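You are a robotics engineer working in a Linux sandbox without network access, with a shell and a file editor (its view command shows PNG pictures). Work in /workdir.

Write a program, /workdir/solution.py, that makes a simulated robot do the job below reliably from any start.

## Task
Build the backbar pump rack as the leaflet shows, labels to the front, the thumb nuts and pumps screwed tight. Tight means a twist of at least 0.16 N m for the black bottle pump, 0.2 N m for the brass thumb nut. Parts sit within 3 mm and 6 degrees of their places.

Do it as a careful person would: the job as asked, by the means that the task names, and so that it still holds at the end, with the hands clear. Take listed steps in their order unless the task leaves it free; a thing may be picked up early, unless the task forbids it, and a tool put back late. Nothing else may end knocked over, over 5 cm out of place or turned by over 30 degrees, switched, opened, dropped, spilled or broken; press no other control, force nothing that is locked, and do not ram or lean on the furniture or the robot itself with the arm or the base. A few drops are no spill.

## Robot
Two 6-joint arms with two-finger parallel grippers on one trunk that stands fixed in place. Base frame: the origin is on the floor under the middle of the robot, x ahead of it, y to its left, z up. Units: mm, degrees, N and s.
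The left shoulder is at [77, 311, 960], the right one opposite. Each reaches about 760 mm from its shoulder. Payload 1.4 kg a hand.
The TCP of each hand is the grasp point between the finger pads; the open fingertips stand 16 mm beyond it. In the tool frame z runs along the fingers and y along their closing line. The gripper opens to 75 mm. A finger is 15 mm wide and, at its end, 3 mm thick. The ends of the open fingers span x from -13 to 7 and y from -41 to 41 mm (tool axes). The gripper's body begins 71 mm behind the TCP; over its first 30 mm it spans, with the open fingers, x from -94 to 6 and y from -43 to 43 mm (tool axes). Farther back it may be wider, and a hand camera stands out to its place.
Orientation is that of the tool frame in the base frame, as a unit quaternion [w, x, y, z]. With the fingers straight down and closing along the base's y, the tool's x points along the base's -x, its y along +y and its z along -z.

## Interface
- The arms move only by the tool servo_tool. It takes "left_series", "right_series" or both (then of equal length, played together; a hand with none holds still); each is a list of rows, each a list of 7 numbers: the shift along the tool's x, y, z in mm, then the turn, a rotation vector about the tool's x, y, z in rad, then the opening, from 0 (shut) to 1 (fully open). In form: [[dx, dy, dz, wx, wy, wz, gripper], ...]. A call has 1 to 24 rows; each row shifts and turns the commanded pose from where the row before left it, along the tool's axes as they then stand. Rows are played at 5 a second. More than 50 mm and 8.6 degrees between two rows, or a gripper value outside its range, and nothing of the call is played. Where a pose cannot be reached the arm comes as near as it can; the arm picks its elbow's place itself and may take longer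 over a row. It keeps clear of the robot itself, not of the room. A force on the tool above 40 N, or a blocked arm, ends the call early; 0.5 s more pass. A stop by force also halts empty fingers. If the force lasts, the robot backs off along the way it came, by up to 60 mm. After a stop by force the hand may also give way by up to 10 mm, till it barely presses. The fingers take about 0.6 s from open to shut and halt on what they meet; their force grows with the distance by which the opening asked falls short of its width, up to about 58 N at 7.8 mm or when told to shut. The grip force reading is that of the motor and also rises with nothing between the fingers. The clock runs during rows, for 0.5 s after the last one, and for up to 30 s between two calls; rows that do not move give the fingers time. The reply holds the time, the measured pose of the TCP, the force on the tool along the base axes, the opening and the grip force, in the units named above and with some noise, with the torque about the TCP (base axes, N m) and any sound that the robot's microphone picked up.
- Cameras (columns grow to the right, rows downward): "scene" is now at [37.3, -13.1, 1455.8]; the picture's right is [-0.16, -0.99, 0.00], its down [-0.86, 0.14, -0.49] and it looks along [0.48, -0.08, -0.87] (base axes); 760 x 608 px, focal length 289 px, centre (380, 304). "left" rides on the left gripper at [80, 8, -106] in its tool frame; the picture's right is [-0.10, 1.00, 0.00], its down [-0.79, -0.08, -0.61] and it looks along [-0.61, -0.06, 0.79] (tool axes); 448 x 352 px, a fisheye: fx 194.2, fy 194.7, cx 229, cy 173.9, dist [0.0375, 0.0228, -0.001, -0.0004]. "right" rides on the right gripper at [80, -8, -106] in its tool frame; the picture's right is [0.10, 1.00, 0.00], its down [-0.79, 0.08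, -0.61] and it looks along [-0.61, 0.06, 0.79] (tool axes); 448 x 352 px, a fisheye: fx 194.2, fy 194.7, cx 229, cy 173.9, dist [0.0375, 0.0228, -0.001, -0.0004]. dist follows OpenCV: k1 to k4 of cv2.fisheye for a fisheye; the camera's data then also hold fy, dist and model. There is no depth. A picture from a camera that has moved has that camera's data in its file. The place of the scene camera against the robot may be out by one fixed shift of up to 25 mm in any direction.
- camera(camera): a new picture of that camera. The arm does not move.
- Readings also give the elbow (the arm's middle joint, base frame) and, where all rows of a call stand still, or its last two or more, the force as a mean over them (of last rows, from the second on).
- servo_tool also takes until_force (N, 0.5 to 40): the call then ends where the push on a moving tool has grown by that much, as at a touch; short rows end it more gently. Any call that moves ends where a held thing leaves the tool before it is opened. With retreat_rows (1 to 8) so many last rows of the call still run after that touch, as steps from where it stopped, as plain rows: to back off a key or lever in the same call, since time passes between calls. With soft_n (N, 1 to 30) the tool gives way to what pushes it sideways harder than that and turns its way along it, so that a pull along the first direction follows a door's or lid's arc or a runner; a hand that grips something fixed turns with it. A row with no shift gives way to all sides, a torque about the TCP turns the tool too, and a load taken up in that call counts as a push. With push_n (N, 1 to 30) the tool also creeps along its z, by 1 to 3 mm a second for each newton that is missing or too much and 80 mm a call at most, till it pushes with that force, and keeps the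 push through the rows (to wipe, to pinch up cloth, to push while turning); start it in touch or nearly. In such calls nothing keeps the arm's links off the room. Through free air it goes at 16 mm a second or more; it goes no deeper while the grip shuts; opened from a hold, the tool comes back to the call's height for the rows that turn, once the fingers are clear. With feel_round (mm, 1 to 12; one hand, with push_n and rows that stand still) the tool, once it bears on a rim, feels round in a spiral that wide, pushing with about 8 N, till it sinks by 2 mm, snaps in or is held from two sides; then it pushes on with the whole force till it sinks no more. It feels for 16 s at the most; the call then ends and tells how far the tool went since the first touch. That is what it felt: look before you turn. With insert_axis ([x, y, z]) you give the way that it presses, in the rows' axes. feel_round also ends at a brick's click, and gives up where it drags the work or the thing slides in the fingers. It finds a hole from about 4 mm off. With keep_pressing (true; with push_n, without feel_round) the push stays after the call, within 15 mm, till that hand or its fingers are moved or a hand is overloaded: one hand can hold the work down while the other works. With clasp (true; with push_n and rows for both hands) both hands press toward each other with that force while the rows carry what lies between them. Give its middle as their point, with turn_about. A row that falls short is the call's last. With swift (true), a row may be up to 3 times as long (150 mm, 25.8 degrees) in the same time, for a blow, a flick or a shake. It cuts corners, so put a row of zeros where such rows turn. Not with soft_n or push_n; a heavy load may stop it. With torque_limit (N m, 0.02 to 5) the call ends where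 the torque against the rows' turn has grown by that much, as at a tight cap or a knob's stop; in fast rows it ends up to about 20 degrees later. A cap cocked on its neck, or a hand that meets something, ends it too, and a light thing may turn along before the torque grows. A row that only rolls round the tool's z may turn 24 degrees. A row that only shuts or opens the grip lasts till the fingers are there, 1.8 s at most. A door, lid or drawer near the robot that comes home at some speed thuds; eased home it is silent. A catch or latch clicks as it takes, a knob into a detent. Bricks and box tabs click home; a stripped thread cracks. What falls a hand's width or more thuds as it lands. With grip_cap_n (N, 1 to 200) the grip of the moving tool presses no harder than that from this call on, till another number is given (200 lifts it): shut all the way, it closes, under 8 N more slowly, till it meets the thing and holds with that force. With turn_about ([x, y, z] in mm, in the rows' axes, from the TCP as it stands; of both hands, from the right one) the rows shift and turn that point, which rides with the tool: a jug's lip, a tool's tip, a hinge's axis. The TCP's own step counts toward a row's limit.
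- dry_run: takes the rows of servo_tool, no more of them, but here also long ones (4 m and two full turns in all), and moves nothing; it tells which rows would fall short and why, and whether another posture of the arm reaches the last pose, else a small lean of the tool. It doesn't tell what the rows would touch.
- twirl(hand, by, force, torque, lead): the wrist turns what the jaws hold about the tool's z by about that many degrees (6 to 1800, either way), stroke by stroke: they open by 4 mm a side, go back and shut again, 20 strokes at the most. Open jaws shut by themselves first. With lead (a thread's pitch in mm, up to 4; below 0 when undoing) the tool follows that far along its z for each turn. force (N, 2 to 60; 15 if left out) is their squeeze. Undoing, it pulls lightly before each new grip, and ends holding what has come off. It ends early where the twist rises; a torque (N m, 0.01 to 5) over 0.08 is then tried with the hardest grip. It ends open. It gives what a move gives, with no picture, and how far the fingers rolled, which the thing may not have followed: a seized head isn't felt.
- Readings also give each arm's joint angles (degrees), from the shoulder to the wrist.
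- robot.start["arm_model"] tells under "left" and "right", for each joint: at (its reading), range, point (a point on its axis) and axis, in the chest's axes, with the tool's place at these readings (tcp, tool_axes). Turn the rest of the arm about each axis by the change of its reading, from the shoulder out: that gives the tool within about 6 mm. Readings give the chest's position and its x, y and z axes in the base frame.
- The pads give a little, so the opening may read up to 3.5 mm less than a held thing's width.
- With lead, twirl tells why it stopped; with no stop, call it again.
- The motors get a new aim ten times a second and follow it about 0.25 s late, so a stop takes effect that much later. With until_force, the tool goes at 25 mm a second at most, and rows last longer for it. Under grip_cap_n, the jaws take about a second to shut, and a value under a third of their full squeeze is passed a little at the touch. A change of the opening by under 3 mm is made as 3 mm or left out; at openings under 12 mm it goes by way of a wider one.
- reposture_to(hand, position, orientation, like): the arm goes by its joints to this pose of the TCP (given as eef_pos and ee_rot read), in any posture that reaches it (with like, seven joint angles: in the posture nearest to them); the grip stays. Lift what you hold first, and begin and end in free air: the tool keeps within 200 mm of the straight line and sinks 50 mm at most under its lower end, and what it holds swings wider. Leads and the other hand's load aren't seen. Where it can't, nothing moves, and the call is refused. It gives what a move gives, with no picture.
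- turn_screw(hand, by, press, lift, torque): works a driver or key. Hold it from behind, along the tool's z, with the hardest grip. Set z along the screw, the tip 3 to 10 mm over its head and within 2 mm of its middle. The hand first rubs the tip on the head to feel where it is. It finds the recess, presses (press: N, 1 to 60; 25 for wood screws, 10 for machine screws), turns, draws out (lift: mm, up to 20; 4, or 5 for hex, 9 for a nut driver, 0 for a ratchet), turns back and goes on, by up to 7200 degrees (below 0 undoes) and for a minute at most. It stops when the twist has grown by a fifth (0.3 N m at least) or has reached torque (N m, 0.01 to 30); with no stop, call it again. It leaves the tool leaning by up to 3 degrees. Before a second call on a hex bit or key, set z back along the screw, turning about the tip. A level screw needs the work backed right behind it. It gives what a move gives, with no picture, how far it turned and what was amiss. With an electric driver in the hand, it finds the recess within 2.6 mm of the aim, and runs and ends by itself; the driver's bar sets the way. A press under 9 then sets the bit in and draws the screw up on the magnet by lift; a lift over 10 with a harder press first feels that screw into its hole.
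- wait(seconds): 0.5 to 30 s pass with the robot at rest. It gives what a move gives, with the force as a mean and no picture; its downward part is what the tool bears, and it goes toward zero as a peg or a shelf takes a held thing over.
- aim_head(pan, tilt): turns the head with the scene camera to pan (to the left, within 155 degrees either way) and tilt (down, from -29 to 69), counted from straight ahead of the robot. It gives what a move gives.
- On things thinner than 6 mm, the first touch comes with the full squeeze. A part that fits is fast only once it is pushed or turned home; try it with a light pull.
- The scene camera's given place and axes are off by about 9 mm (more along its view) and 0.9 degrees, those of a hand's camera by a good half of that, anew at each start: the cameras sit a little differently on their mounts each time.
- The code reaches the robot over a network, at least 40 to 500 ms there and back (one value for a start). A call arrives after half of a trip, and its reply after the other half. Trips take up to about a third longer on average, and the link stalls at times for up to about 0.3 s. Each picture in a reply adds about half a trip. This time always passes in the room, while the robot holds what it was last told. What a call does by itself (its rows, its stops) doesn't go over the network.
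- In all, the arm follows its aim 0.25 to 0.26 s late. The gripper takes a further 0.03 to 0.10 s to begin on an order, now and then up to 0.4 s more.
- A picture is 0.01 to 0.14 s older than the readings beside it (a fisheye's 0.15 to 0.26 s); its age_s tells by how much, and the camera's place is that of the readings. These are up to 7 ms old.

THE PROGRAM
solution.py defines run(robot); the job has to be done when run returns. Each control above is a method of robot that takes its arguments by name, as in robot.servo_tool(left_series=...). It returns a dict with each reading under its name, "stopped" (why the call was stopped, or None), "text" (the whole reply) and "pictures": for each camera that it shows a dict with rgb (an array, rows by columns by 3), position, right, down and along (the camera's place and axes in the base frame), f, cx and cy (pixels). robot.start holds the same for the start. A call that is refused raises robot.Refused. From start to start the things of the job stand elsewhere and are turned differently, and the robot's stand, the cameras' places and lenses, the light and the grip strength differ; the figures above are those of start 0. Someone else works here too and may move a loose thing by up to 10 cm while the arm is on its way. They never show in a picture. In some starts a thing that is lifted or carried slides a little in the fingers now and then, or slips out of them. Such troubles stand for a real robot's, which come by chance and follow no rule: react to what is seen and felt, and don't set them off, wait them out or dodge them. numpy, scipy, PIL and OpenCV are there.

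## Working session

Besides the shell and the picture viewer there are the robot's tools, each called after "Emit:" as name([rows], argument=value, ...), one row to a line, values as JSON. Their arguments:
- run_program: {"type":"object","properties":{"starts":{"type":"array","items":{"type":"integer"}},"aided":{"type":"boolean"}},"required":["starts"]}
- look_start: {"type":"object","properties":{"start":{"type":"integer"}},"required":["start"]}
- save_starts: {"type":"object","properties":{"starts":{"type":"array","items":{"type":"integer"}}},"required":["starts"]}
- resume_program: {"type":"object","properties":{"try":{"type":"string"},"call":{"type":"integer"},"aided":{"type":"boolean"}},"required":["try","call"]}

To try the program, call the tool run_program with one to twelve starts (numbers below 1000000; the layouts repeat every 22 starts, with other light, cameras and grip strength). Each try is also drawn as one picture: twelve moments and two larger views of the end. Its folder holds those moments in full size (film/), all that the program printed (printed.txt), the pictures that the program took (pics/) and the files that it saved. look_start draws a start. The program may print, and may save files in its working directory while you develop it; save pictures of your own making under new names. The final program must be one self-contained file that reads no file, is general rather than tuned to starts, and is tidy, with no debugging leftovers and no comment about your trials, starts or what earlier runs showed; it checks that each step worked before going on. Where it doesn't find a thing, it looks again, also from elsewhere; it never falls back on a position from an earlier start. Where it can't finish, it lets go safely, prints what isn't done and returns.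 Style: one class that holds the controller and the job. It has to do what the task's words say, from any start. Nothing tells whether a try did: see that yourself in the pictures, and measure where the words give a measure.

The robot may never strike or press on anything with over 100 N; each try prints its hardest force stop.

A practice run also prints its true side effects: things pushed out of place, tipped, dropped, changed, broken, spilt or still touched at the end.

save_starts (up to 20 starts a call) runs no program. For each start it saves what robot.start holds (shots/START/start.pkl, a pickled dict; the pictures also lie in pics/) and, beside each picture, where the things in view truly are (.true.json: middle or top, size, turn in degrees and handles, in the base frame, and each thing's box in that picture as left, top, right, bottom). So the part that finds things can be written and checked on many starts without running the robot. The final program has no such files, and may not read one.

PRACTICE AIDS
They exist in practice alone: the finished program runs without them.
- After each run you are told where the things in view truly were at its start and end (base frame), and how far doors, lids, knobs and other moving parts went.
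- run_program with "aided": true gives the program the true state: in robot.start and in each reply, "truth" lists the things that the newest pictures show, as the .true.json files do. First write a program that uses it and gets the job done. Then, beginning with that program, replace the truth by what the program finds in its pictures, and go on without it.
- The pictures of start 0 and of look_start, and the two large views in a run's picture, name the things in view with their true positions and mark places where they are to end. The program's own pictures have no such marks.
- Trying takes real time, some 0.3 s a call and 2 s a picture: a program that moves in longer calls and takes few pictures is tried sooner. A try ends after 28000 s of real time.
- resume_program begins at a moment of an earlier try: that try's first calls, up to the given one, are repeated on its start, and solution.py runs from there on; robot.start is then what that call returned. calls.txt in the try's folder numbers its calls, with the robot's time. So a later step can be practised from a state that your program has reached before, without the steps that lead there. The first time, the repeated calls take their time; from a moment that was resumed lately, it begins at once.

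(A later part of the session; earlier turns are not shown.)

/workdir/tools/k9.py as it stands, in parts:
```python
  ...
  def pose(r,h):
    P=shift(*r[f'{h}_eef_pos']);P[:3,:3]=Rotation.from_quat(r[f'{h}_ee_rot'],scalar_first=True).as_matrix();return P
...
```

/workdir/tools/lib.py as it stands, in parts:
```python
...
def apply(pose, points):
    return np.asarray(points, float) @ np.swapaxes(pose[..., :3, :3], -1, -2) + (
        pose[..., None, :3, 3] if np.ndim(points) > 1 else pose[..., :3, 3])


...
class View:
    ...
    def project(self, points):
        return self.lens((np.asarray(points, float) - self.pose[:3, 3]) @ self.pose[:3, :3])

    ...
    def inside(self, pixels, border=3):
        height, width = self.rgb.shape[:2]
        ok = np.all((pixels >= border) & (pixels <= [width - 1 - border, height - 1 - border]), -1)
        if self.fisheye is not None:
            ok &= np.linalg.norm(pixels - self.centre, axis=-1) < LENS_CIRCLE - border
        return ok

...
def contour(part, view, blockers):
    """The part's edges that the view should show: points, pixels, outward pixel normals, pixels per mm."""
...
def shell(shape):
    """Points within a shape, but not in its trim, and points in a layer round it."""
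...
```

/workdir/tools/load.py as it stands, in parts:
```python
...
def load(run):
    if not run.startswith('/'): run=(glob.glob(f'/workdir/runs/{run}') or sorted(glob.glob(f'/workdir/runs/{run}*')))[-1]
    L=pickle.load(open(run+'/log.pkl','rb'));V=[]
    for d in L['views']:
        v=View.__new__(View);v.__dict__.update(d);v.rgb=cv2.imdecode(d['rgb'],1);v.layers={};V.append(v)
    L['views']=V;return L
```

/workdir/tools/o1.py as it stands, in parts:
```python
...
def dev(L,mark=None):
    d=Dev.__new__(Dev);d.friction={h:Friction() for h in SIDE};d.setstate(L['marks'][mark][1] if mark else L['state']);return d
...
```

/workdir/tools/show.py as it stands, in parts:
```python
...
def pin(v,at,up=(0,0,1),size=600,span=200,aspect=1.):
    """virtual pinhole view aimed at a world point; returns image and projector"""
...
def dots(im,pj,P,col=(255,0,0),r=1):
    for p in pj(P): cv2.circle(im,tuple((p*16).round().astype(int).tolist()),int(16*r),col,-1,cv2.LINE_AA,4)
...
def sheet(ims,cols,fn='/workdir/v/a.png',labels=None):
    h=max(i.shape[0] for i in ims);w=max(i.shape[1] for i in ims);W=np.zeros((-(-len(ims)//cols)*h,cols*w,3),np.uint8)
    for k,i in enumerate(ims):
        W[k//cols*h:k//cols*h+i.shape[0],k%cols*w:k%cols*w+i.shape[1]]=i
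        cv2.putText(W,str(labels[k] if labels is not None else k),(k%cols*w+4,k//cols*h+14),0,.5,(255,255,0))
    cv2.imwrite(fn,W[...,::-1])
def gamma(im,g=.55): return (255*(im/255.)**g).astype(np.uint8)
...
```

```bash
cd /workdir && cat src/50_control.py
```

```text
# ------------------------------------------------------------------ the robot

TABLE_HEIGHT = 740.0
PARKED = np.array([-60.0, 0, 88, 80, 90, 0])
WRIST_TINT = np.array([1.035, 1, 0.937])
# Where each hand takes its first pictures: bearing from the rack's, distance, height, azimuth, tilt, roll.
TOUR = ((45, 250, 270, -15, 5, 0), (38, 370, 270, -50, 35, 20), (28, 460, 280, -50, 50, -15),
        (12, 445, 300, 10, 55, 25), (5, 340, 270, 35, 20, -20), (-14, 330, 260, 35, 10, 25),
        (-7, 490, 270, 55, 45, 0), (6, 510, 250, 0, 35, -25), (20, 330, 330, -20, 40, 0))


class Trouble(Exception):
    """A step that did not work; it may be tried again."""


class Stopped(Trouble):
    """A move that the robot has ended early."""


class Friction:
    """Learns by how much an arm's joints trail their commands, and which way each last moved."""

    def __init__(self):
        self.edges, self.heading = FRICTION.copy(), np.zeros(6)

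    def lead(self, side):
        """The command's lead for joints on the verge of going back (side -1) or forth (1), or in between."""
        return self.edges[0] + (side + 1) / 2 * (self.edges[1] - self.edges[0])

    def side(self, trailing):
        return np.clip(2 * (trailing - self.edges[0]) / np.maximum(self.edges[1] - self.edges[0], 0.2) - 1, -1, 1)

    def learn(self, trailing, moving):
        miss = np.clip(trailing - self.lead(self.heading), -0.6, 0.6) * moving
        self.edges = self.edges + miss * (0.2 + np.outer([-0.1, 0.1], self.heading))
        middle = (self.edges - FRICTION).mean(0)
        self.edges = FRICTION + middle.clip(-1.1, 1.1) + (self.edges - FRICTION - middle).clip(-0.35, 0.35)

    def centre(self):
        """Forgets most of what was learnt of an error in the command."""
        self.edges = self.edges - 0.7 * (self.edges - FRICTION).mean(0)


class RackBuilder:
    """Poses are in the rack's frame, with z = 0 on the table, once the survey has found the rack."""

    def __init__(self, robot):
        self.robot, self.reply = robot, robot.start
        self.aim = {hand: self.read_pose(hand) for hand in SIDE}
        self.opening = dict.fromkeys(SIDE, OPEN)
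        self.base = {hand: shift(z=-TABLE_HEIGHT) for hand in SIDE}
        self.zeros = {hand: np.zeros(6) for hand in SIDE}
        self.mount = {hand: inverse(self.aim[hand]) @ View(robot.start["pictures"][hand]).pose for hand in SIDE}
        self.friction, self.balance = {hand: Friction() for hand in SIDE}, dict.fromkeys(SIDE, 1.0)
        self.parts, self.held, self.built = {}, dict.fromkeys(SIDE), ["rack"]
        self.tried, self.lost, self.wanted, self.area = [], {}, None, None

    # -------------------------------------------------------------- where the hands are

    def read_pose(self, hand):
        pose = shift(*self.reply[f"{hand}_eef_pos"])
        pose[:3, :3] = Rotation.from_quat(self.reply[f"{hand}_ee_rot"], scalar_first=True).as_matrix()
        return pose

    def gap(self, hand):
        return self.reply[f"{hand}_opening"]

    def read_joints(self, hand):
        """The joint angles that agree best with the readings of both the joints and the pose."""
        joints, read = np.delete(self.reply[f"{hand}_joint angles"], 2), self.read_pose(hand)
        pose = forward(hand, joints)
        slope, miss = jacobian(hand, joints, pose[:3, 3]), np.r_[read[:3, 3] - pose[:3, 3], to_twist(read @ inverse(pose))[3:]]
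        return joints + np.linalg.solve(slope.T @ slope + np.eye(6), slope.T @ miss)

    def trailing(self, hand):
        return solve_arm(hand, self.aim[hand])[0] - self.read_joints(hand)

    def link_angles(self, hand):
        """Joint readings with bending and backlash added, but without the errors of the joints' zeros."""
        joints = self.read_joints(hand)
        return joints + sag(hand, joints) - BACKLASH * self.friction[hand].heading

    def joints(self, hand):
        return self.link_angles(hand) + self.zeros[hand]

    def tool(self, hand, joints=None):
        return self.base[hand] @ forward(hand, self.joints(hand) if joints is None else joints)

    def reach(self, hand, poses):
        """Joint angles for poses of the tool, and how much the arm has to spare there."""
        joints, spare = solve_arm(hand, inverse(self.base[hand]) @ poses)
        read = joints - self.zeros[hand]
        return joints, np.minimum(spare, 2 * np.minimum(read - JOINT_MIN, JOINT_MAX - read).min(-1))

    def look(self, hand):
        view = View(self.robot.camera(camera=hand)["pictures"][hand], hand)
        view.joints, view.opening, view.mount = self.link_angles(hand), self.gap(hand), self.mount[hand]
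        view.pose = self.tool(hand) @ view.mount
        view.tint(self.balance[hand])
        return view

    # -------------------------------------------------------------- moving

    def play(self, hand, aims, openings=None, **options):
        """Sends commanded poses, one a row, with the opening in mm for each; tells whether all were within reach."""
        openings = np.broadcast_to(self.opening[hand] if openings is None else openings, len(aims))
        rows, stretch, reached = [], 3 if options.get("swift") else 1, True
        for aim, opening in zip(aims, openings):
            for pose in between(self.aim[hand], aim, 48 * stretch, 8.3 * stretch):
                twist = to_twist(inverse(self.aim[hand]) @ pose)
                twist *= np.abs(twist * [1, 1, 1, 10, 10, 10]).max() > 0.08  # only a row of zeros waits for the fingers
                step, spin = twist[:3].round(1), np.radians(twist[3:]).round(4)  # as fine as the robot takes them
                rows.append([*step.tolist(), *spin.tolist(), float(np.clip(opening / OPEN, 0, 1))])
                self.aim[hand] = self.aim[hand] @ from_twist(np.r_[step, np.degrees(spin)])
        for i in range(0, len(rows), 24):
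            try:
                self.reply = self.robot.servo_tool(**{f"{hand}_series": rows[i:i + 24]}, **options)
            except self.robot.Refused as refusal:
                self.resync(hand)
                raise Trouble(f"a move of the {hand} arm was refused: {refusal}") from None
            self.opening[hand] = OPEN * rows[i:i + 24][-1][6]
            reached &= "out of reach" not in self.reply["text"]
            if self.reply["stopped"]:
                reason = self.reply["stopped"]
                self.resync(hand)
                raise Stopped(f"the {hand} arm {reason}")
        if not reached:
            self.resync(hand)
        return reached

    def drive(self, hand, path, free=True, **options):
        """Takes the joints along a path of true angles, each led by its friction; free says that nothing is touched.

        A joint that is to stand still gets a command in the middle of its friction, which holds it best.
        """
        friction, read = self.friction[hand], self.read_joints(hand)
        steps = np.diff(np.r_[[self.joints(hand)], path], axis=0)
        side = friction.side(self.trailing(hand)) * steps.any(0)
        heading, run, commands = friction.heading, np.zeros(6), []
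        for joints, step in zip(path, steps):
            side, heading = (np.clip(state + step / 0.12, -1, 1) for state in (side, heading))
            run = np.clip(run + step / 0.3, -1, 1)
            commands.append(joints - self.zeros[hand] - sag(hand, joints) + BACKLASH * heading + friction.lead(side))
        free &= self.play(hand, forward(hand, np.clip(commands, JOINT_MIN - 1, JOINT_MAX + 1)), **options)
        for _ in range(3):
            if free and np.abs(self.trailing(hand)).max() > 2:  # the arm may still be on its way
                self.play(hand, [self.aim[hand]] * 2)
        moving, moved = (np.abs(run) > 0.9) & (run * side > 0.8), self.read_joints(hand) - read
        friction.heading = np.where(moving, np.sign(run), np.clip(friction.heading + moved / BACKLASH, -1, 1))
        self.note_drive(hand, path, run, side, free)
        if free and np.abs(self.trailing(hand)).max() > 3.5:
            lag = to_twist(inverse(self.read_pose(hand)) @ self.aim[hand])
            self.resync(hand)
            if np.linalg.norm(lag[:3]) > 14 or np.linalg.norm(lag[3:]) > 3.5:
                raise Trouble(f"something holds the {hand} arm up")
        elif free and np.abs(self.trailing(hand)).max() < 2:
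            friction.learn(self.trailing(hand), moving | ~steps.any(0) & (np.abs(moved) > 0.3))

    def note_drive(self, *a):
        pass

    def follow(self, hand, poses, **options):
        joints, spare = self.reach(hand, np.asarray(poses))
        if spare.min() < -5:
            raise Trouble(f"the {hand} arm can't reach that far")
        self.drive(hand, joints, **options)

    def resync(self, hand):
        """Makes the commands known again; what ends one arm's move also sets the other's command to where it is."""
        for arm in sorted(SIDE, key=lambda arm: arm == hand):
            self.friction[arm].centre()
            for lead in (self.friction[arm].lead(0) * (arm == hand), 0):
                pose = self.aim[arm] = forward(arm, np.clip(self.read_joints(arm) + lead, JOINT_MIN, JOINT_MAX))
                quaternion = Rotation.from_matrix(pose[:3, :3]).as_quat(scalar_first=True)
                with contextlib.suppress(self.robot.Refused):
                    self.reply = self.robot.reposture_to(hand=arm, position=pose[:3, 3].tolist(), orientation=quaternion.tolist())
                    break

    def glide(self, hand, goal, step=12, **options):
        self.follow(hand, between(self.tool(hand), goal, step, 6), **options)

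    def swing(self, hand, joints):
        """Goes by the joints, through air that is known to be free."""
        start = self.joints(hand)
        count = int(np.abs(joints - start).max() / 4.5) + 2
        self.drive(hand, np.linspace(start, joints, count)[1:])

    def slopes(self, hand, spot):
        """The shift of a spot (tool frame) and the turn of the tool, per degree of each joint."""
        joints = self.joints(hand)
        return np.kron(np.eye(2), self.base[hand][:3, :3]) @ jacobian(hand, joints, apply(forward(hand, joints), spot))

    def nudge(self, hand, steps):
        """Moves single joints by small steps, each with a run-up from above or from the side that it last came from."""
        way = np.where([1, 0, 0, 0, 1, 1] * (self.friction[hand].heading < 0), -1, 1)
        start = way * np.minimum(way * steps - RUN_UP, 0) * (steps != 0)
        self.drive(hand, self.joints(hand) + start + np.outer([0, 0, 0.4, 0.7, 0.88, 1], steps - start))

    def settle(self, hand, goal, spot, enough, hover=0.0, length=0.0):
        """Trims joints till a spot (tool frame) is where the goal pose has it; gives the miss that is left.

        With hover the spot stays that high, at the place from which a dip takes it there.
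        length is that of a part whose ends have to be in place too.
        """
        usual = np.array([1, 1, 0.7, 0.12, 0.12, 0.08]) + np.radians(length) * np.array([0, 0, 0, 0.1, 0, 0.5])
        for trial in range(9):
            slope, tool = self.slopes(hand, spot), self.tool(hand)
            miss = np.r_[apply(goal, spot) - apply(tool, spot), to_twist(goal @ inverse(tool))[3:]]
            rise, height = slope[2], -miss[2]
            if hover:
                slope, miss = slope - np.outer(slope[:, 1], rise / rise[1]), miss + slope[:, 1] * height / rise[1]
            weights = np.maximum(usual, np.linalg.norm(miss[3:]) > 2.8)
            error = np.linalg.norm(weights * miss)
            steps = best_steps(weights[:, None] * slope, weights * miss) * (error > enough * (1 + trial / 8))
            if hover and not -5.5 < height + rise @ steps - hover < 7:
                steps[1] = (hover - height - rise @ steps) / rise[1]
            self.say("  settle", trial, height, miss, steps)
            if trial == 8 or not steps.any():
                return error
            self.nudge(hand, steps)

    def dip(self, hand, spot, depth):
        """Lowers a spot (tool frame) by the shoulder joint alone, or lifts it."""
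        shares = np.linspace(0, 1, int(max(depth / 2.5, -depth / 5)) + 2)[1:]
        step = np.eye(6)[1] * -depth / self.slopes(hand, spot)[2, 1]
        self.drive(hand, self.joints(hand) + np.outer(shares, step), free=depth < 0)

    def set_opening(self, hand, opening, **options):
        self.play(hand, [self.aim[hand]], opening, **options)

    # -------------------------------------------------------------- keeping clear

    def obstacles(self, hand, without=()):
        other = next(h for h in SIDE if h != hand)
        away = list(without) + [self.held[hand] and self.held[hand].name]
        return ([part for name, part in self.parts.items() if name not in away]
                + [Part("other hand", gripper_shape(round(self.gap(other)), 20), self.tool(other))])

    def riding(self, hand, opening=None):
        """The gripper and what it holds, in the tool's frame."""
        opening = max(self.gap(hand), self.opening[hand]) if opening is None else opening
        return [Part("gripper", gripper_shape(round(opening), 4), np.eye(4))] + [p for p in [self.held[hand]] if p]

    def arm_gap(self, hand, joints, obstacles):
        """The gap between the obstacles and the forearm with the link that follows it."""
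        elbow, knee, wrist = (apply(self.base[hand], frame[:3, 3]) for frame in links(hand, joints)[2:5])
        points = np.r_[np.linspace(elbow, knee, 6)[2:], np.linspace(knee, wrist, 3)[1:]]
        return depth_in(points, np.concatenate([p.planes() for p in obstacles])) - 42

    def detours(self, hand, pose):
        """Joint angles for the pose and for poses above it, drawn back toward the shoulder."""
        back = unit((apply(self.base[hand], shoulder(hand)) - pose[:3, 3]) * [1, 1, 0])
        found = [self.reach(hand, pose)[0]]
        for lift, pull in ((30, 0), (70, 0), (120, 0), (170, 0), (30, 50), (80, 60), (140, 60), (200, 70), (150, 140), (260, 150)):
            joints, spare = self.reach(hand, shift(*(lift * Z + pull * back)) @ pose @ turn(1, np.array([0, -8, -16])))
            found += list(joints[spare > 3][:1])
        return found

    def travel(self, hand, goal):
        """Takes the hand to a pose by the shortest way found that keeps clear of everything."""
        moving, obstacles, start = self.riding(hand), self.obstacles(hand), self.tool(hand)
        ends = np.array([start, goal])
        room = clearance(moving, ends, obstacles)
        stops = self.detours(hand, start), self.detours(hand, goal)

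        def length(a, b):
            return np.abs(b - a) @ [9, 8, 7, 3.5, 3, 2] / 1.8

        @functools.cache
        def leg(a, b):
            a, b = stops[a[0]][a[1]], stops[b[0]][b[1]]
            path = np.linspace(a, b, int(length(a, b) / 9) + 2)[1:]
            poses = self.tool(hand, path)
            apart = np.linalg.norm(poses[:, None, :3, 3] - ends[:, :3, 3], axis=2)
            gaps = clearance(moving, poses, obstacles)
            return path, gaps, np.min(gaps - np.minimum(18, np.min(room - 1.5 + 0.25 * apart, 1)))

        routes = sorted(itertools.product(range(len(stops[0])), range(len(stops[1]))), key=lambda r: sum(
            map(length, (stops[0][0], stops[0][r[0]], stops[1][r[1]]), (stops[0][r[0]], stops[1][r[1]], stops[1][0]))))
        best, margin = None, -12
        for i, j in routes:
            legs = [((0, 0), (0, i)), ((1, j), (1, 0)), ((0, i), (1, j))]
            if all(leg(*pair)[2] > margin for pair in legs):
                best, margin = [leg(*legs[k]) for k in (0, 2, 1)], min(leg(*pair)[2] for pair in legs)
                if margin >= 0:
                    break
        if best is None or min(b[1].min() for b in best) < min(1, room.min() - 2):
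            raise Trouble(f"no free way for the {hand} hand")
        path, gaps = (np.concatenate([b[k] for b in best]) for k in (0, 1))
        path, gaps = np.r_[[stops[0][0]], path], np.r_[room[0], gaps]
        strides = np.r_[0, np.maximum(length(path[:-1], path[1:]), 1e-3)]
        covered = np.cumsum(strides)
        speed = np.minimum(np.clip(1.6 * ndimage.minimum_filter1d(gaps, 3), 10, 40), 10 + np.minimum(covered, covered[-1] - covered))
        clock = np.cumsum(strides / speed)
        ticks = np.linspace(0, clock[-1], int(clock[-1]) + 2)[1:]
        self.drive(hand, np.transpose([np.interp(ticks, clock, column) for column in path.T]))

    def park(self, hand):
        self.travel(hand, self.tool(hand, PARKED))

    # -------------------------------------------------------------- calibration

    def camera_pose(self, hand, link_angles, errors):
        seat = shift(*shoulder(hand)) @ from_twist(errors[12:]) @ shift(*-shoulder(hand))
        return self.base[hand] @ seat @ forward(hand, link_angles + errors[:6]) @ self.mount[hand] @ from_twist(errors[6:12])

    def find_mount(self, hand, views):
        """Seats the camera on its gripper by the outline of the fingers, and balances its colours by the wrist."""
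        steady = copy.copy(views[0])
        steady.rgb = np.percentile([view.rgb for view in views], 60, axis=0).astype(np.uint8)
        wrist = steady.rgb[-27:-7, 200:260].mean((0, 1)) + 6
        self.balance[hand] = np.clip(wrist[1] * WRIST_TINT / wrist, 0.85, 1.18)
        for view in views + [steady]:
            view.tint(self.balance[hand])
        steady.pose, steady.mount = self.mount[hand], None
        fingers = Part("fingers", finger_outline(), np.eye(4))
        share = fit([([steady], shift(*steady.pose[:3, 3]), [5, 4, 5, 0.4, 0.4, 0.4])], [fingers], [steady])[0]
        if share[0] < 0.35:
            raise Trouble(f"the {hand} camera doesn't see its fingers")
        self.mount[hand] = steady.pose
        for view in views:
            view.pose, view.mount = self.tool(hand, view.joints) @ steady.pose, steady.pose

    def calibrate(self, views):
        """Finds the errors of the joints' zeros and of the seats from features that the pictures share."""
        features = [find_features(view, ndimage.binary_erosion(view.open_sight(), iterations=3)) for view in views]
        matches = {(i, j): match_features(features[i][1], features[j][1])
                   for i, j in itertools.combinations(range(len(views)), 2)
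                   if views[i].pose[:3, 2] @ views[j].pose[:3, 2] > 0.5}
        count, own = len(views), {"left": slice(0, 18), "right": slice(18, 36)}
        spread = np.r_[ERROR_SPREAD, ERROR_SPREAD, np.tile([0.3, 0.3, 0.3, 0.06, 0.06, 0.06], count)]
        state = np.zeros(len(spread))
        for tolerance in (0.12, 0.05, 0.015, 0.006):
            points, *sightings = landmarks(views, [f[0] for f in features], matches, tolerance)
            if len(points) < 100:
                raise Trouble("the hand cameras see too little to calibrate the arms")
            for _ in range(6):
                slope = np.c_[np.zeros((6 * count, 36)), np.eye(6 * count)]
                for i, view in enumerate(views):
                    first, *nudged = (self.camera_pose(view.hand, view.joints, state[own[view.hand]] + nudge)
                                      for nudge in np.r_[np.zeros((1, 18)), 0.01 * np.eye(18)])
                    slope[6 * i:6 * i + 6, own[view.hand]] = np.transpose([to_twist(inverse(first) @ p) for p in nudged]) / 0.01
                normal, pull, follow, self.error = reduce_bundle(views, points, *sightings)
                step = np.linalg.solve(slope.T @ normal @ slope + np.diag(spread ** -2), slope.T @ pull - state / spread ** 2)
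                state, points = state + step, follow(slope @ step)
                for view, twist in zip(views, state[36:].reshape(-1, 6)):
                    view.pose = self.camera_pose(view.hand, view.joints, state[own[view.hand]]) @ from_twist(twist)
        for hand in SIDE:
            errors = state[own[hand]]
            self.base[hand] = self.base[hand] @ shift(*shoulder(hand)) @ from_twist(errors[12:]) @ shift(*-shoulder(hand))
            self.zeros[hand], self.mount[hand] = errors[:6], self.mount[hand] @ from_twist(errors[6:12])
        self.state, self.points = state, len(points)

    def take_tour(self, hand, aside=0.0):
        """Pictures of the table from high above it, in many postures; aside turns the whole tour inward."""
        middle = apply(self.base[hand], shoulder(hand)) * [1, 1, 0]
        toward, side, views = np.degrees(np.arctan2(-middle[1], -middle[0])), SIDE[hand], []
        for bearing, distance, height, azimuth, tilt, roll in TOUR:
            pose = shift(*middle) @ turn(2, toward + side * (bearing - aside)) @ shift(distance, 0, height)
            self.swing(hand, self.reach(hand, pose @ pointing(side * azimuth, tilt) @ turn(2, roll))[0])
            views.append(self.look(hand))
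        self.swing(hand, PARKED)
        return views
```

```bash
cd /workdir && sed -n 1,251p src/30_shapes.py
```

```text
# ------------------------------------------------------------------ shapes

PRINTED = -1e-6  # in place of a radius: the edge of something printed on its first face


class Shape:
    """Convex solids for hiding and bumping, and samples along the edges for fitting.

    A sample is a point, its edge's direction, the two faces that meet there and the edge's radius.
    """

    def __init__(self, colour=None):
        self.colour, self.samples, self.wires = colour, np.zeros((0, 13)), []
        self.trim = None  # a piece of another colour
        self.printed = None  # points on the print on its front and back, plain points beside them, and how much paler the print is at least
        self.solids, self.bounds, self.skin = np.zeros((0, 10, 4)), np.zeros((0, 2, 3)), np.zeros((0, 3))

    @staticmethod
    def count(length):
        return int(np.ceil(1.3 * np.sqrt(length)))

    def solid(self, corners):
        corners = np.array(corners, float)
        planes = np.unique(ConvexHull(corners).equations.round(4) * [1, 1, 1, -1] + 0.0, axis=0)
        self.solids = np.r_[self.solids, np.resize(planes, (1, 10, 4))]
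        self.bounds = np.r_[self.bounds, [[corners.min(0), corners.max(0)]]]
        touches = np.abs(corners @ planes[:, :3].T - planes[:, 3]) < 0.1
        lines = [np.linspace(corners[a], corners[b], 2 + int(np.linalg.norm(corners[a] - corners[b]) / 8))[1:-1]
                 for a, b in np.argwhere(np.triu(touches.astype(int) @ touches.T, 1) >= 2)]
        self.wires.append(np.concatenate([corners] + lines))
        self.skin = np.concatenate(self.wires)
        return self

    def block(self, *spans):
        return self.solid(list(itertools.product(*spans)))

    def prism(self, x, y, zs, radius):
        ring = apply(turn(2, np.arange(8) * 45.0 + 22.5), 1.04 * radius * X)
        return self.solid(np.r_[ring + [x, y, zs[0]], ring + [x, y, zs[1]]])

    def edge(self, points, direction, face, other, radius=0.0):
        columns = np.broadcast_arrays(points, direction, face, other)
        self.samples = np.r_[self.samples, np.c_[np.hstack(columns), np.full(len(points), radius)]]
        return self

    def line(self, start, end, face, other, radius=0.0):
        start, end = np.asarray(start, float), np.asarray(end, float)
        count = self.count(np.linalg.norm(end - start))
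        points = start + (np.arange(count)[:, None] + 0.5) / count * (end - start)
        return self.edge(points, unit(end - start), face, other, radius)

    def outline(self, *spans, radius=0.0, corner=0.0, sense=1, axes=(0, 1, 2), ends=(0, 1)):
        """Edges of a box; radius rounds them all, corner the upright ones; sense -1 makes it a recess."""
        spans = np.array(spans, float)
        for axis in axes:
            i, j = (axis + 1) % 3, (axis + 2) % 3
            rounding, short = (max(radius, corner), radius) if axis == 2 else (radius, max(radius, corner))
            for a, b in itertools.product((0, 1), repeat=2):
                if axis == 2 or (a if i == 2 else b) in ends:
                    faces = np.eye(3)[[i, j]] * [[2 * a - 1], [2 * b - 1]]
                    middle = spans[[i, j], [a, b]] @ np.abs(faces) - rounding * faces.sum(0)
                    start, end = middle + np.outer(spans[axis] + [short, -short], np.eye(3)[axis])
                    self.line(start, end, *(faces * [sense, sense, 1]), rounding)
        return self

    def box(self, *spans, **rounding):
        return self.block(*spans).outline(*spans, **rounding)

    def recess(self, xs, ys, top):
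        return self.outline(xs, ys, (top, top), sense=-1, axes=(0, 1), ends=(1,))

    def rim(self, x, y, z, radius, face=1, sense=1):
        out = apply(turn(2, np.linspace(0, 360, 2 * self.count(6 * radius), endpoint=False)), X)
        return self.edge([x, y, z] + radius * out, np.cross(Z, out), face * Z, sense * out)

    def rod(self, x, y, zs, radius, rims=(0, 1)):
        for way in (1, -1):
            self.line(*[[x, y, z] for z in zs[::way]], 0 * Z, 0 * Z, radius)
        for end in rims:
            self.rim(x, y, zs[end], radius, 2 * end - 1)
        return self.prism(x, y, zs, radius)


class Part:
    """A thing with a shape and a pose."""

    def __init__(self, name, shape, pose):
        self.name, self.shape, self.pose = name, shape, pose

    def planes(self, grown=0.0):
        planes = self.shape.solids.copy()
        planes[..., :3] = planes[..., :3] @ self.pose[:3, :3].T
        planes[..., 3] += planes[..., :3] @ self.pose[:3, 3] + grown
        return planes


def about(middle, size):
    return middle - size / 2, middle + size / 2


# The parts' frames lie under their middles, with the axes of the rack when they are in place:
# x to the back, y to the left, z up.
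COLOURS = ("purple", "orange", "green")
PITCH, POST_Y = 72.0, 123.0
POCKET_X, PAN_X, SLOT_X = 42.3, -23.0, -66.3
BASE_TOP, BLOCK_TOP, RAIL_TOP, POST_TOP, STUD_TOP = 6.9, 28.2, 18.8, 108.1, 122.0
NECK_TOP, PLATE, TUBE, COLLAR_SEAT = 122.6, 4.6, 96.0, 109.4
STAND_TOP, STAND_PITCH, REST_TOP, HOLDER_FLOOR = 103.0, 75.0, 14.0, 5.0
LEAFLET_LEAN, TABLE_SKIN = 30.0, 4.2


def rack_shape():
    shape = Shape("grey").box((-75, 75), (-135, 135), (0, BASE_TOP))
    shape.box(about(POCKET_X, 60.4), about(0, 208.2), (BASE_TOP, BLOCK_TOP))
    shape.box(about(SLOT_X + 0.2, 16.2), about(0, 207.8), (BASE_TOP, RAIL_TOP))
    for y in (-PITCH, 0, PITCH):
        shape.recess(about(POCKET_X, 49.5), about(y, 49.5), BLOCK_TOP)
        shape.recess(about(SLOT_X, 6.4), about(y, 51.3), RAIL_TOP)
    for side in (-1, 1):
        shape.rod(POCKET_X, side * POST_Y, (BASE_TOP, POST_TOP), 7, rims=(1,))
        shape.rod(POCKET_X, side * POST_Y, (POST_TOP, STUD_TOP), 2.3, rims=(1,))
        for x, y in ((28.6, 85), (-28.6, 85), (0, 104.1)):
            shape.prism(PAN_X + x, side * y, (BASE_TOP, 15.7), 2.5)
    return shape


def bottle_shape(colour):
    shape = Shape(colour).box(about(0, 46.4), about(0, 46.4), (0, 96.9), radius=3.5)
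    for side in (-1, 1):
        corners = [(side * 23.4, y, z) for y, z in ((-18, 33.5), (18, 33.5), (18, 83.8), (-18, 83.8))]
        for start, end, inward in zip(corners, corners[1:] + corners[:1], (Z, -Y, -Z, Y)):
            shape.line(start, end, side * X, inward, PRINTED)
    shape.printed = grid(-23.2, (-15, -5, 5, 15), (38, 44, 79)), grid(-23.2, (-15, -5, 5, 15), (14, 20, 26)), 0.26
    return shape.rod(0, 0, (99.3, NECK_TOP), 11.3, rims=(1,)).rim(0, 0, NECK_TOP, 9.6, sense=-1)


def tag_shape(colour):
    shape = Shape(colour).box(about(0, 4.6), about(0, 49.6), (0, 36))
    shape.printed = *(grid(-2.3, np.arange(-18, 19, 1.5), zs) for zs in ((23, 24.5, 26), (16.3, 32.5, 33))), -0.12
    return shape


def keeper_shape():
    shape = Shape("grey").box(about(0, 40), about(0, 270), (0, PLATE))
    for y, radius in ((-POST_Y, 3.4), (-PITCH, 13.2), (0, 13.2), (PITCH, 13.2), (POST_Y, 3.4)):
        shape.rim(0, y, PLATE, radius, sense=-1)
    return shape


def pump_shape():
    shape = Shape("black").rod(0, 0, (0, 17.8), 16).rod(0, 0, (19.5, 24.2), 9, rims=(1,))
    shape.rod(0, 0, (24.2, 33.4), 4.5, rims=()).rod(0, 0, (33.4, 42), 11.3)
    shape.trim = Shape("white").rod(0, 0, (-TUBE, -24), 2.3, rims=()).rod(0, 0, (-10, 0), 6.1, rims=())
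    return shape.box((-27.7, -11), about(0, 7.6), (35.3, 41.6), radius=1).prism(0, 0, (-TUBE, 0), 2)


def pan_shape():
    shape = Shape("black").outline(about(0, 48.6), about(0, 199), (0, 15.6), radius=1, corner=3)
    for side in (-1, 1):
        shape.block(about(side * 23, 2.6), about(0, 199), (0, 15.6))
        shape.block(about(0, 48.6), about(side * 98.2, 2.6), (0, 15.6))
    return shape.block(about(0, 46), about(0, 196), (0, 2))


def grate_shape():
    shape = Shape("grey").outline(about(0, 39.8), about(0, 187.6), (10.1, 10.1), axes=(0, 1), ends=(1,))
    return shape.block(about(0, 39.8), about(0, 187.6), (0, 10.1)).rod(0, 0, (10.1, 24.7), 6.2)


def stand_shape():
    shape = Shape("wood").box(about(0, 226), about(0, 46), (STAND_TOP - 5, STAND_TOP))
    for side in (-1, 1):
        shape.block(about(side * 109, 8), about(0, 46), (0, STAND_TOP - 5))
    return shape.block(about(0, 226), about(0, 46), (0, 6))


def leaflet_shape():
    shape, tip = Shape("white").outline((0, 0), about(0, 421), (3, 306), axes=(1, 2)), turn(1, LEAFLET_LEAN)
    shape.samples[:, :12] = (shape.samples[:, :12].reshape(-1, 3) @ tip[:3, :3].T).reshape(-1, 12)
    return shape.solid([(x, y, z) for x, z in ((0, 0), (153, 265), (160, 265), (160, 0)) for y in (-210, 210)])


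SHAPES = {"rack": rack_shape(), "keeper": keeper_shape(), "pump": pump_shape(), "pan": pan_shape(),
          "grate": grate_shape(), "stand": stand_shape(), "leaflet": leaflet_shape(),
          "nut": Shape("brass").rod(0, 0, (5, 13), 12.9).rod(0, 0, (0, 5), 7, rims=(0,)).rim(0, 0, 13, 3.05, sense=-1),
          "holder": Shape("wood").box(about(0, 32), about(0, 224), (0, 16)),
          "deck": Shape().block((-95, 153), about(0, 886), (825, 862)),
          "rest": Shape("wood").block((-23, 23), (-107, -93), (0, REST_TOP)).block((-23, 23), (93, 107), (0, REST_TOP)),
          **{f"{colour} bottle": bottle_shape(colour) for colour in COLOURS},
          **{f"{colour} tag": tag_shape(colour) for colour in COLOURS}}
TABLE = Part("table", Shape().block((-260, 380), about(0, 900), (-40, TABLE_SKIN)), np.eye(4))


@functools.lru_cache(maxsize=200)
def gripper_shape(opening, margin=0.0):
    """Fingers, body, wrist and camera in the tool's frame; all but the fingers are grown by margin."""
    shape = Shape("black")
    sections = ((16, -4, 7, 2.5), (-12, -26, 7.5, 7), (-68, -78, 8, 29))  # z, least and most x, thickness
    for side in (-1, 1):
        for pair in (sections[:2], sections[1:]):
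            shape.solid([(x, side * (opening / 2 + y), z) for z, *xs, thick in pair for x in xs for y in (0, thick)])
    grown = np.array([-margin, margin])
    shape.block(*(np.array([(-94, 6), (-46, 46), (-100, -65)]) + grown))
    shape.block(*(np.array([(-75, -13), (-31, 31), (-220, -100)]) + grown))
    if margin:
        shape.block(*(np.array([(-13, 78), (-14, 14), (-130, -116)]) + grown))
        cube = list(itertools.product(*(np.array([(-12, 12), (-20, 20), (-12, 12)]) + grown)))
        shape.solid(apply(shift(87, 0, -116) @ turn(1, -37.6), cube))
    return shape


def finger_outline():
    """The silhouette of the open fingers and the wrist, as the hand's own camera sees it."""
    shape = Shape("black")
    outer = np.array([(7.15, 39.6, 14), (7.35, 44.2, -12.75), (8, 58.8, -49.7)])
    inner = np.array([(-4.85, 37.1, 13), (-16.5, 37.3, 0.95), (-51.6, 39.35, -40)])
    for side in (-1, 1):
        for corners, facing in ((outer, side), (inner, -side)):
            for start, end in zip(corners, corners[1:]):
                shape.line(start * [1, side, 1], end * [1, side, 1], X, facing * Y)
        shape.line((7.15, side * 37.5, 13.8), (7.15, side * 38.5, 13.8), X, Z)
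        shape.line(*[(-43.1, 0, z) for z in (-95, -125)[::side]], 0 * Z, 0 * Z, 28.2)
    return shape


def depth_in(points, planes):
    """The least distance of points from solids; it is negative inside one."""
    if not len(points) or not len(planes):
        return np.inf
    flat = planes.transpose(1, 0, 2).reshape(-1, 4).astype(np.float32)
    return float((flat[:, :3] @ points.T.astype(np.float32) - flat[:, 3:]).reshape(10, -1).max(0).min())


def clearance(moving, poses, obstacles, enough=25.0, floor=True):
    """For each pose of the tool, the gap between parts that ride with it and the table or the obstacles."""
    skin = np.concatenate([apply(p.pose, p.shape.skin) for p in moving])
    planes = np.concatenate([p.planes() for p in moving])
    others = np.concatenate([apply(p.pose, p.shape.skin) for p in obstacles])
    solids = np.concatenate([p.planes() for p in obstacles])
    middle = np.concatenate([apply(p.pose, p.shape.bounds.mean(1)) for p in obstacles])
    half = np.concatenate([np.ptp(p.shape.bounds, axis=1) / 2 @ np.abs(p.pose[:3, :3]).T for p in obstacles]) + enough
    low, high, gaps = skin.min(0) - enough, skin.max(0) + enough, []
    for pose in poses:
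        points, local = apply(pose, skin), apply(inverse(pose), others)
        near = np.all((middle + half > points.min(0)) & (middle - half < points.max(0)), 1)
        top = (middle + half)[near, 2].max(initial=0)
        gaps.append(min(enough, points[:, 2].min() if floor else enough, depth_in(points[points[:, 2] < top], solids[near]),
                        depth_in(local[np.all((local > low) & (local < high), 1)], planes)))
    return np.array(gaps)
```

```bash
cd /workdir && cat tools/load.py tools/o1.py tools/show.py tools/ed.py; ls runs/038_start0 runs/038_start0/film | head -30
```

```text
import pickle,glob,sys
from lib import *
np.set_printoptions(precision=2,suppress=True,linewidth=170)
def load(run):
    if not run.startswith('/'): run=(glob.glob(f'/workdir/runs/{run}') or sorted(glob.glob(f'/workdir/runs/{run}*')))[-1]
    L=pickle.load(open(run+'/log.pkl','rb'));V=[]
    for d in L['views']:
        v=View.__new__(View);v.__dict__.update(d);v.rgb=cv2.imdecode(d['rgb'],1);v.layers={};V.append(v)
    L['views']=V;return L
from show import *
exec(open('devmix.py').read())
def dev(L,mark=None):
    d=Dev.__new__(Dev);d.friction={h:Friction() for h in SIDE};d.setstate(L['marks'][mark][1] if mark else L['state']);return d
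def over(v,parts,at,span=80,size=450,g=.7,draw=True):
    im,pj=pin(v,at,size=size,span=span);im=gamma(im,g)
    if draw:
      for p in parts:
        i,P,*_=contour(p,v,parts);dots(im,pj,P,(255,0,0),1.2)
    return im
from load import *
def pin(v,at,up=(0,0,1),size=600,span=200,aspect=1.):
    """virtual pinhole view aimed at a world point; returns image and projector"""
    z=unit(np.array(at,float)-v.pose[:3,3]);x=unit(np.cross(z,up));y=np.cross(z,x);R=np.c_[x,y,z]
    f=size/span*np.linalg.norm(np.array(at)-v.pose[:3,3]);W=int(size*aspect)
    r,c=np.indices((size,W));d=np.dstack([(c-W/2)/f,(r-size/2)/f,np.ones((size,W))])@R.T
    uv=v.project(d+v.pose[:3,3]).astype(np.float32)
    im=cv2.remap(v.rgb,uv[...,0],uv[...,1],cv2.INTER_CUBIC)
    def pj(P):
        L=(np.asarray(P,float)-v.pose[:3,3])@R;return L[...,:2]/np.maximum(L[...,2:],1)*f+[W/2,size/2]
    return im,pj
def lines(im,pj,Ls,col=(255,0,0),t=1):
    for L in Ls: cv2.polylines(im,[(pj(L)*16).round().astype(np.int32)],False,col,t,cv2.LINE_AA,4)
def dots(im,pj,P,col=(255,0,0),r=1):
    for p in pj(P): cv2.circle(im,tuple((p*16).round().astype(int).tolist()),int(16*r),col,-1,cv2.LINE_AA,4)
def boxl(lo,hi,T=np.eye(4)):
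    C=np.array(list(itertools.product(*zip(lo,hi))),float)
    return [apply(T,C[[i,j]]) for i in range(8) for j in range(i) if bin(i^j).count('1')==1]
def circ(c,r,T=np.eye(4)):
    a=np.linspace(0,2*np.pi,40);return [apply(T,np.array(c)+r*np.c_[np.cos(a),np.sin(a),0*a])]
def sheet(ims,cols,fn='/workdir/v/a.png',labels=None):
    h=max(i.shape[0] for i in ims);w=max(i.shape[1] for i in ims);W=np.zeros((-(-len(ims)//cols)*h,cols*w,3),np.uint8)
    for k,i in enumerate(ims):
        W[k//cols*h:k//cols*h+i.shape[0],k%cols*w:k%cols*w+i.shape[1]]=i
        cv2.putText(W,str(labels[k] if labels is not None else k),(k%cols*w+4,k//cols*h+14),0,.5,(255,255,0))
    cv2.imwrite(fn,W[...,::-1])
def gamma(im,g=.55): return (255*(im/255.)**g).astype(np.uint8)
def ortho(V,F,ar,br,scale=4,axes=(0,1,2),level=0,mind=.35,maxd=330,top=8):
    """plane of frame F: picture's up = axes[0], left = axes[1]"""
    a=np.arange(ar[1],ar[0],-1/scale);b=np.arange(br[1],br[0],-1/scale)
    P=np.zeros((len(a),len(b),3));P[...,axes[0]]=a[:,None];P[...,axes[1]]=b[None];P[...,axes[2]]=level
    P=apply(F,P.reshape(-1,3)).reshape(P.shape);S=[];Q=[]
    for v in V:
        d=v.pose[:3,3]-P;dist=np.linalg.norm(d,axis=-1);c=np.abs(d@F[:3,axes[2]])/dist
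        uv=v.project(P).astype(np.float32);ok=v.inside(uv)&(c>mind)&(dist<maxd)&(uv[...,1]<140+np.abs(np.abs(uv[...,0]-228)-50)*.6)
        if ok.mean()<.05: continue
        S.append(cv2.remap(v.rgb,uv[...,0],uv[...,1],cv2.INTER_CUBIC));Q.append(np.where(ok,(c/dist)**3*1e6,0))
    S=np.array(S,np.float32);Q=np.array(Q,np.float32)
    im=((S*Q[...,None]).sum(0)/(Q.sum(0)[...,None]+1e-9)).clip(0,255).astype(np.uint8)
    for k in range(int(np.ceil(ar[0]/10))*10,int(ar[1]),10):
        r=int((ar[1]-k)*scale);im[r,::6]=(255,0,0);cv2.putText(im,str(k),(0,r+3),0,.33,(255,0,255))
    for k in range(int(np.ceil(br[0]/10))*10,int(br[1]),10):
        c=int((br[1]-k)*scale);im[::6,c]=(255,0,0);cv2.putText(im,str(k),(c-10,im.shape[0]-3),0,.3,(255,0,255))
    return im
def sub(f,a,b,n=1):
    f='/workdir/'+f;s=open(f).read();assert s.count(a)>=1,(f,a);assert n==0 or s.count(a)==n,(f,a,s.count(a));open(f,'w').write(s.replace(a,b))
def cut(f,a,b,new):
    f='/workdir/'+f;s=open(f).read();i=s.index(a);j=s.index(b,i) if b else len(s);open(f,'w').write(s[:i]+new+s[j:])
G,CAM,SH,FI,GR,C,SU,H,J=('src/'+n+'.py' for n in '10_geometry 20_camera 30_shapes 40_fitting 45_grips 50_control 60_survey 70_handling 80_job'.split())
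runs/038_start0:
calls.txt
film
film.png
log.pkl
log.txt
pics
printed.txt
solution.py

runs/038_start0/film:
00_0s.png
01_34s.png
02_113s.png
03_163s.png
04_247s.png
05_410s.png
06_592s.png
07_919s.png
08_1074s.png
09_1259s.png
10_1553s.png
11_1751s.png
```

```bash
cd /workdir/tools && cat > k1.py <<'EOF'
# k1.py start:mark:name ... -> the 3 last views before a mark, aimed at the part, with outline
from o1 import *
ims=[];labs=[]
for a in sys.argv[1:]:
    s,mark,name,*rest=a.split(':');span=float(rest[0]) if rest else 140
    L=load(s if '_' in s else f'038_start{s}');d=dev(L,mark);n=L['marks'][mark][0]
    p=d.parts[name];at=apply(p.pose,shell(p.shape)[0].mean(0))
    V=[v for v in L['views'] if n-70<v.call<=n and v.inside(v.project(at))]
    V=sorted(V,key=lambda v:np.linalg.norm(v.pose[:3,3]-at))[:3]
    for k,v in enumerate(V):
        im,pj=pin(v,at,size=340,span=span);im=gamma(im,.7)
        if k!=1:
            i,P,*_=contour(p,v,list(d.parts.values()));dots(im,pj,P,(255,0,0),1)
        ims.append(im);labs.append(f'{s} {name} {v.call}')
sheet(ims,3 if len(ims)<7 else 6 if len(ims)>12 else 3,labels=labs)
EOF
rm -f ../v/a.png; OMP_NUM_THREADS=1 python3 k1.py "0:recovered 5 1:nut 1:100" "2:recovered 5 1:nut 1:100" "8:recovered 5 1:nut 1:100" "41:recovered 5 1:nut 1:100"
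```

```text
(no output)
```

View /workdir/v/a.png

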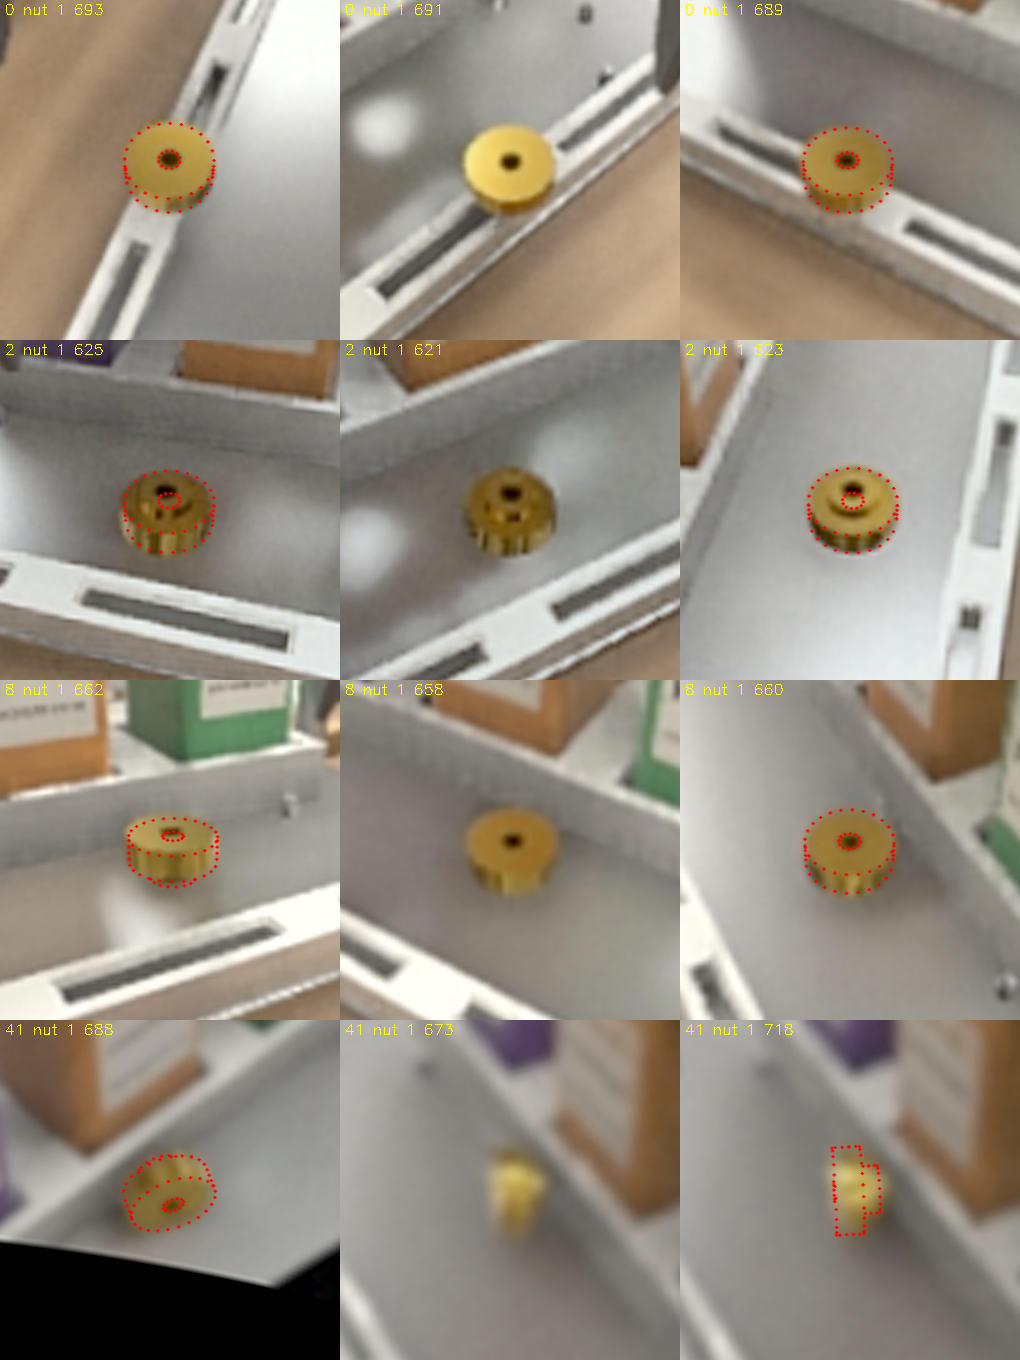

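```bash
cd /workdir && awk '/MARK recovered 5 1/,/MARK trouble 5 1/' runs/038_start0/log.txt | cut -c1-190; echo; awk '/MARK recovered 5 2/,/MARK trouble 5 2/' runs/038_start0/log.txt | cut -c1-190 | grep -v match; echo; awk '/MARK recovered 5 1/,/MARK trouble 5 1/' runs/038_start8/log.txt | cut -c1-190 | grep -v match
```

```text
MARK recovered 5 1 call 693
693 1432 plan nut 1 left [ 7.9  10.   60.36 65.23] -77.63 50.0 25.5
700 1451 match nut 1 1 [0.92] 47.76 [-0.32 -0.35  0.01  0.    0.    0.  ] [0.52 0.57 0.72]
700 1451 match nut 1 1 [0.91] 47.43 [-0.03  0.01  0.02  0.    0.   -0.  ] [0.41 0.44 0.48]
702 1453 match nut 1 1 [0.75] 41.21 [-0.14 -0.9   0.01 -0.    0.    0.  ] [0.56 0.3  0.47]
702 1453 match nut 1 2 [0.83] 88.82 [ 0.1   0.45 -0.06 -0.    0.    0.  ] [0.47 0.36 0.43]
705 1458 match nut 1 3 [0.55] 95.86 [ 0.06  0.14 -0.07 -0.    0.    0.  ] [0.39 0.35 0.33]
705 1458   settle 0 15.15 [ 5.08 -2.7   0.   -0.93 -1.22 -0.02] [ 0.    0.94  0.   -1.88  0.   -0.55]
706 1460   settle 1 10.84 [ 0.74 -0.62  0.   -0.49  0.42  0.55] [ 0.  0.  0. -0.  0.  0.]
706 1460   settle 0 10.84 [ -2.16   1.23 -10.84   0.09   1.38   0.56] [ 0.    1.19  0.   -0.33  0.    0.  ]
707 1462   settle 1 -3.6 [ 1.4  -1.06  3.6  -0.75 -0.03  0.56] [ 0.   -0.36  0.    0.   -0.23 -1.06]
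708 1464   settle 2 -1.13 [-0.24 -0.25  1.13 -0.66  0.99  1.32] [-0.  0.  0.  0. -0. -0.]
709 1465 closed 24.1 45.9
711 1467 in hand nut 1 0.12 6.35 [ 0.01 -0.01 -1.67 -0.01 -0.17 -0.01] [0.4  0.38 0.34 0.6  0.99 1.5 ] 24.1
711 1467 in hand nut 1 0.17 8.57 [-0.12  0.04 -1.48  0.18 -4.63 -0.04] [1.92 0.54 0.39 1.69 1.92 3.  ] 24.1
711 1467 TROUBLE the nut 1 is not in the fingers as it was
MARK trouble 5 1 call 711

MARK recovered 5 2 call 772
772 1573 plan nut 1 left [ 6.46 10.   65.23 69.71] -73.42 55.0 25.5
789 1608   settle 0 13.3 [ 0.67 -1.53  0.   -0.8  -1.16 -0.02] [ 0.    0.    0.   -0.73 -0.35  0.  ]
790 1610   settle 1 15.66 [ 0.65  0.04 -0.   -0.52 -1.34  0.34] [ 0.  0.  0.  0.  0. -0.]
790 1610   settle 0 15.66 [ -3.45   2.61 -15.66   0.31   0.05   0.36] [ 0.    1.61  0.    0.    0.   -0.77]
791 1612   settle 1 -0.22 [-0.56 -0.41  0.22 -0.76 -0.56  0.9 ] [ 0.  0.  0.  0. -0.  0.]
792 1613 closed 23.7 45.5
794 1615 in hand nut 1 0.18 6.35 [-0.    0.01  0.01  0.01 -0.13 -0.  ] [0.4  0.37 0.34 0.59 0.98 1.5 ] 23.7
794 1615 in hand nut 1 0.17 6.03 [-0.1   0.01 -0.08  0.12 -0.98 -0.  ] [1.92 0.53 0.4  1.8  2.37 3.  ] 23.7
794 1615 TROUBLE the nut 1 is not in the fingers as it was
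MARK trouble 5 2 call 794

MARK recovered 5 1 call 662
662 1600 plan nut 1 left [ 7.15  9.38 53.45 55.41] -0.47 35.0 25.5
673 1631   settle 0 11.67 [ 3.57 -3.54  0.   -1.03 -1.18 -0.21] [ 0.    0.    0.   -1.28  0.    0.89]
674 1634   settle 1 14.25 [-1.61  1.12  0.    0.42  0.06 -0.84] [0.   0.   0.   0.56 0.   0.  ]
675 1636   settle 2 12.88 [ 0.59 -0.6   0.    0.01 -0.44 -0.85] [ 0.  0.  0. -0.  0.  0.]
675 1636   settle 0 12.88 [ -2.84   2.26 -12.88   0.86   0.63  -0.83] [ 0.    1.41  0.   -0.24  0.    0.  ]
676 1638   settle 1 0.42 [ 0.45 -0.53 -0.42  0.02 -0.37 -0.8 ] [0. 0. 0. 0. 0. 0.]
677 1640 closed 23.7 49.7
679 1641 in hand nut 1 0.13 5.8 [ 0.01 -0.02 -0.98 -0.02  0.06  0.  ] [0.4  0.35 0.46 0.59 0.99 1.5 ] 23.2
679 1641 in hand nut 1 0.57 29.42 [ 1.56 -0.28 -7.68 -0.23  1.17 -0.09] [1.47 0.31 0.8  1.49 1.82 2.99] 23.2
681 1646 in hand nut 1 0.61 31.78 [ 0.   -0.09  0.09  0.   -0.33 -0.03] [0.39 0.23 0.28 0.57 0.85 1.5 ] 23.2
681 1646 TROUBLE the nut 1 has slid in the fingers
MARK trouble 5 1 call 681
```

```bash
cd /workdir/tools && cat > k2.py <<'EOF'
# k2.py start:call,call.. -> raw pictures (upright) by call number
from load import *
from show import *
ims=[];labs=[]
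for a in sys.argv[1:]:
    s,calls=a.split(':');L=load(s if '_' in s else f'038_start{s}')
    for c in map(int,calls.split(',')):
        v=min(L['views'],key=lambda v:abs(v.call-c));ims.append(gamma(v.rgb[::-1,::-1].copy(),.7));labs.append(f'{s} {v.call}')
        print(s,v.call,[(t['name'],t['centre'],t['tilt']) for t in (v.truth or []) if len(sys.argv)<6 and any(k in t['name'] for k in os.environ.get('K','nut').split(','))])
sheet(ims,3,labels=labs)
EOF
sed -i 's/^from load import \*/import os\nfrom load import */' k2.py; rm -f ../v/a.png; OMP_NUM_THREADS=1 python3 k2.py 0:705,711,794 8:673,679,681
```

```text
0 705 [('brass thumb nut', [510.0, -60.0, 766.0], 0), ('brass thumb nut', [444.0, -368.0, 746.0], 0)]
0 711 [('brass thumb nut', [505.0, -58.0, 782.0], 1), ('brass thumb nut', [444.0, -368.0, 746.0], 0)]
0 794 [('brass thumb nut', [504.0, -56.0, 781.0], 2), ('brass thumb nut', [444.0, -368.0, 746.0], 0)]
8 673 [('brass thumb nut', [513.0, -13.0, 754.0], 0), ('brass thumb nut', [367.0, -323.0, 746.0], 0)]
8 679 [('brass thumb nut', [512.0, -12.0, 768.0], 1), ('brass thumb nut', [367.0, -323.0, 746.0], 0)]
8 681 [('brass thumb nut', [567.0, 139.0, 892.0], 2), ('brass thumb nut', [367.0, -323.0, 746.0], 0)]
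```

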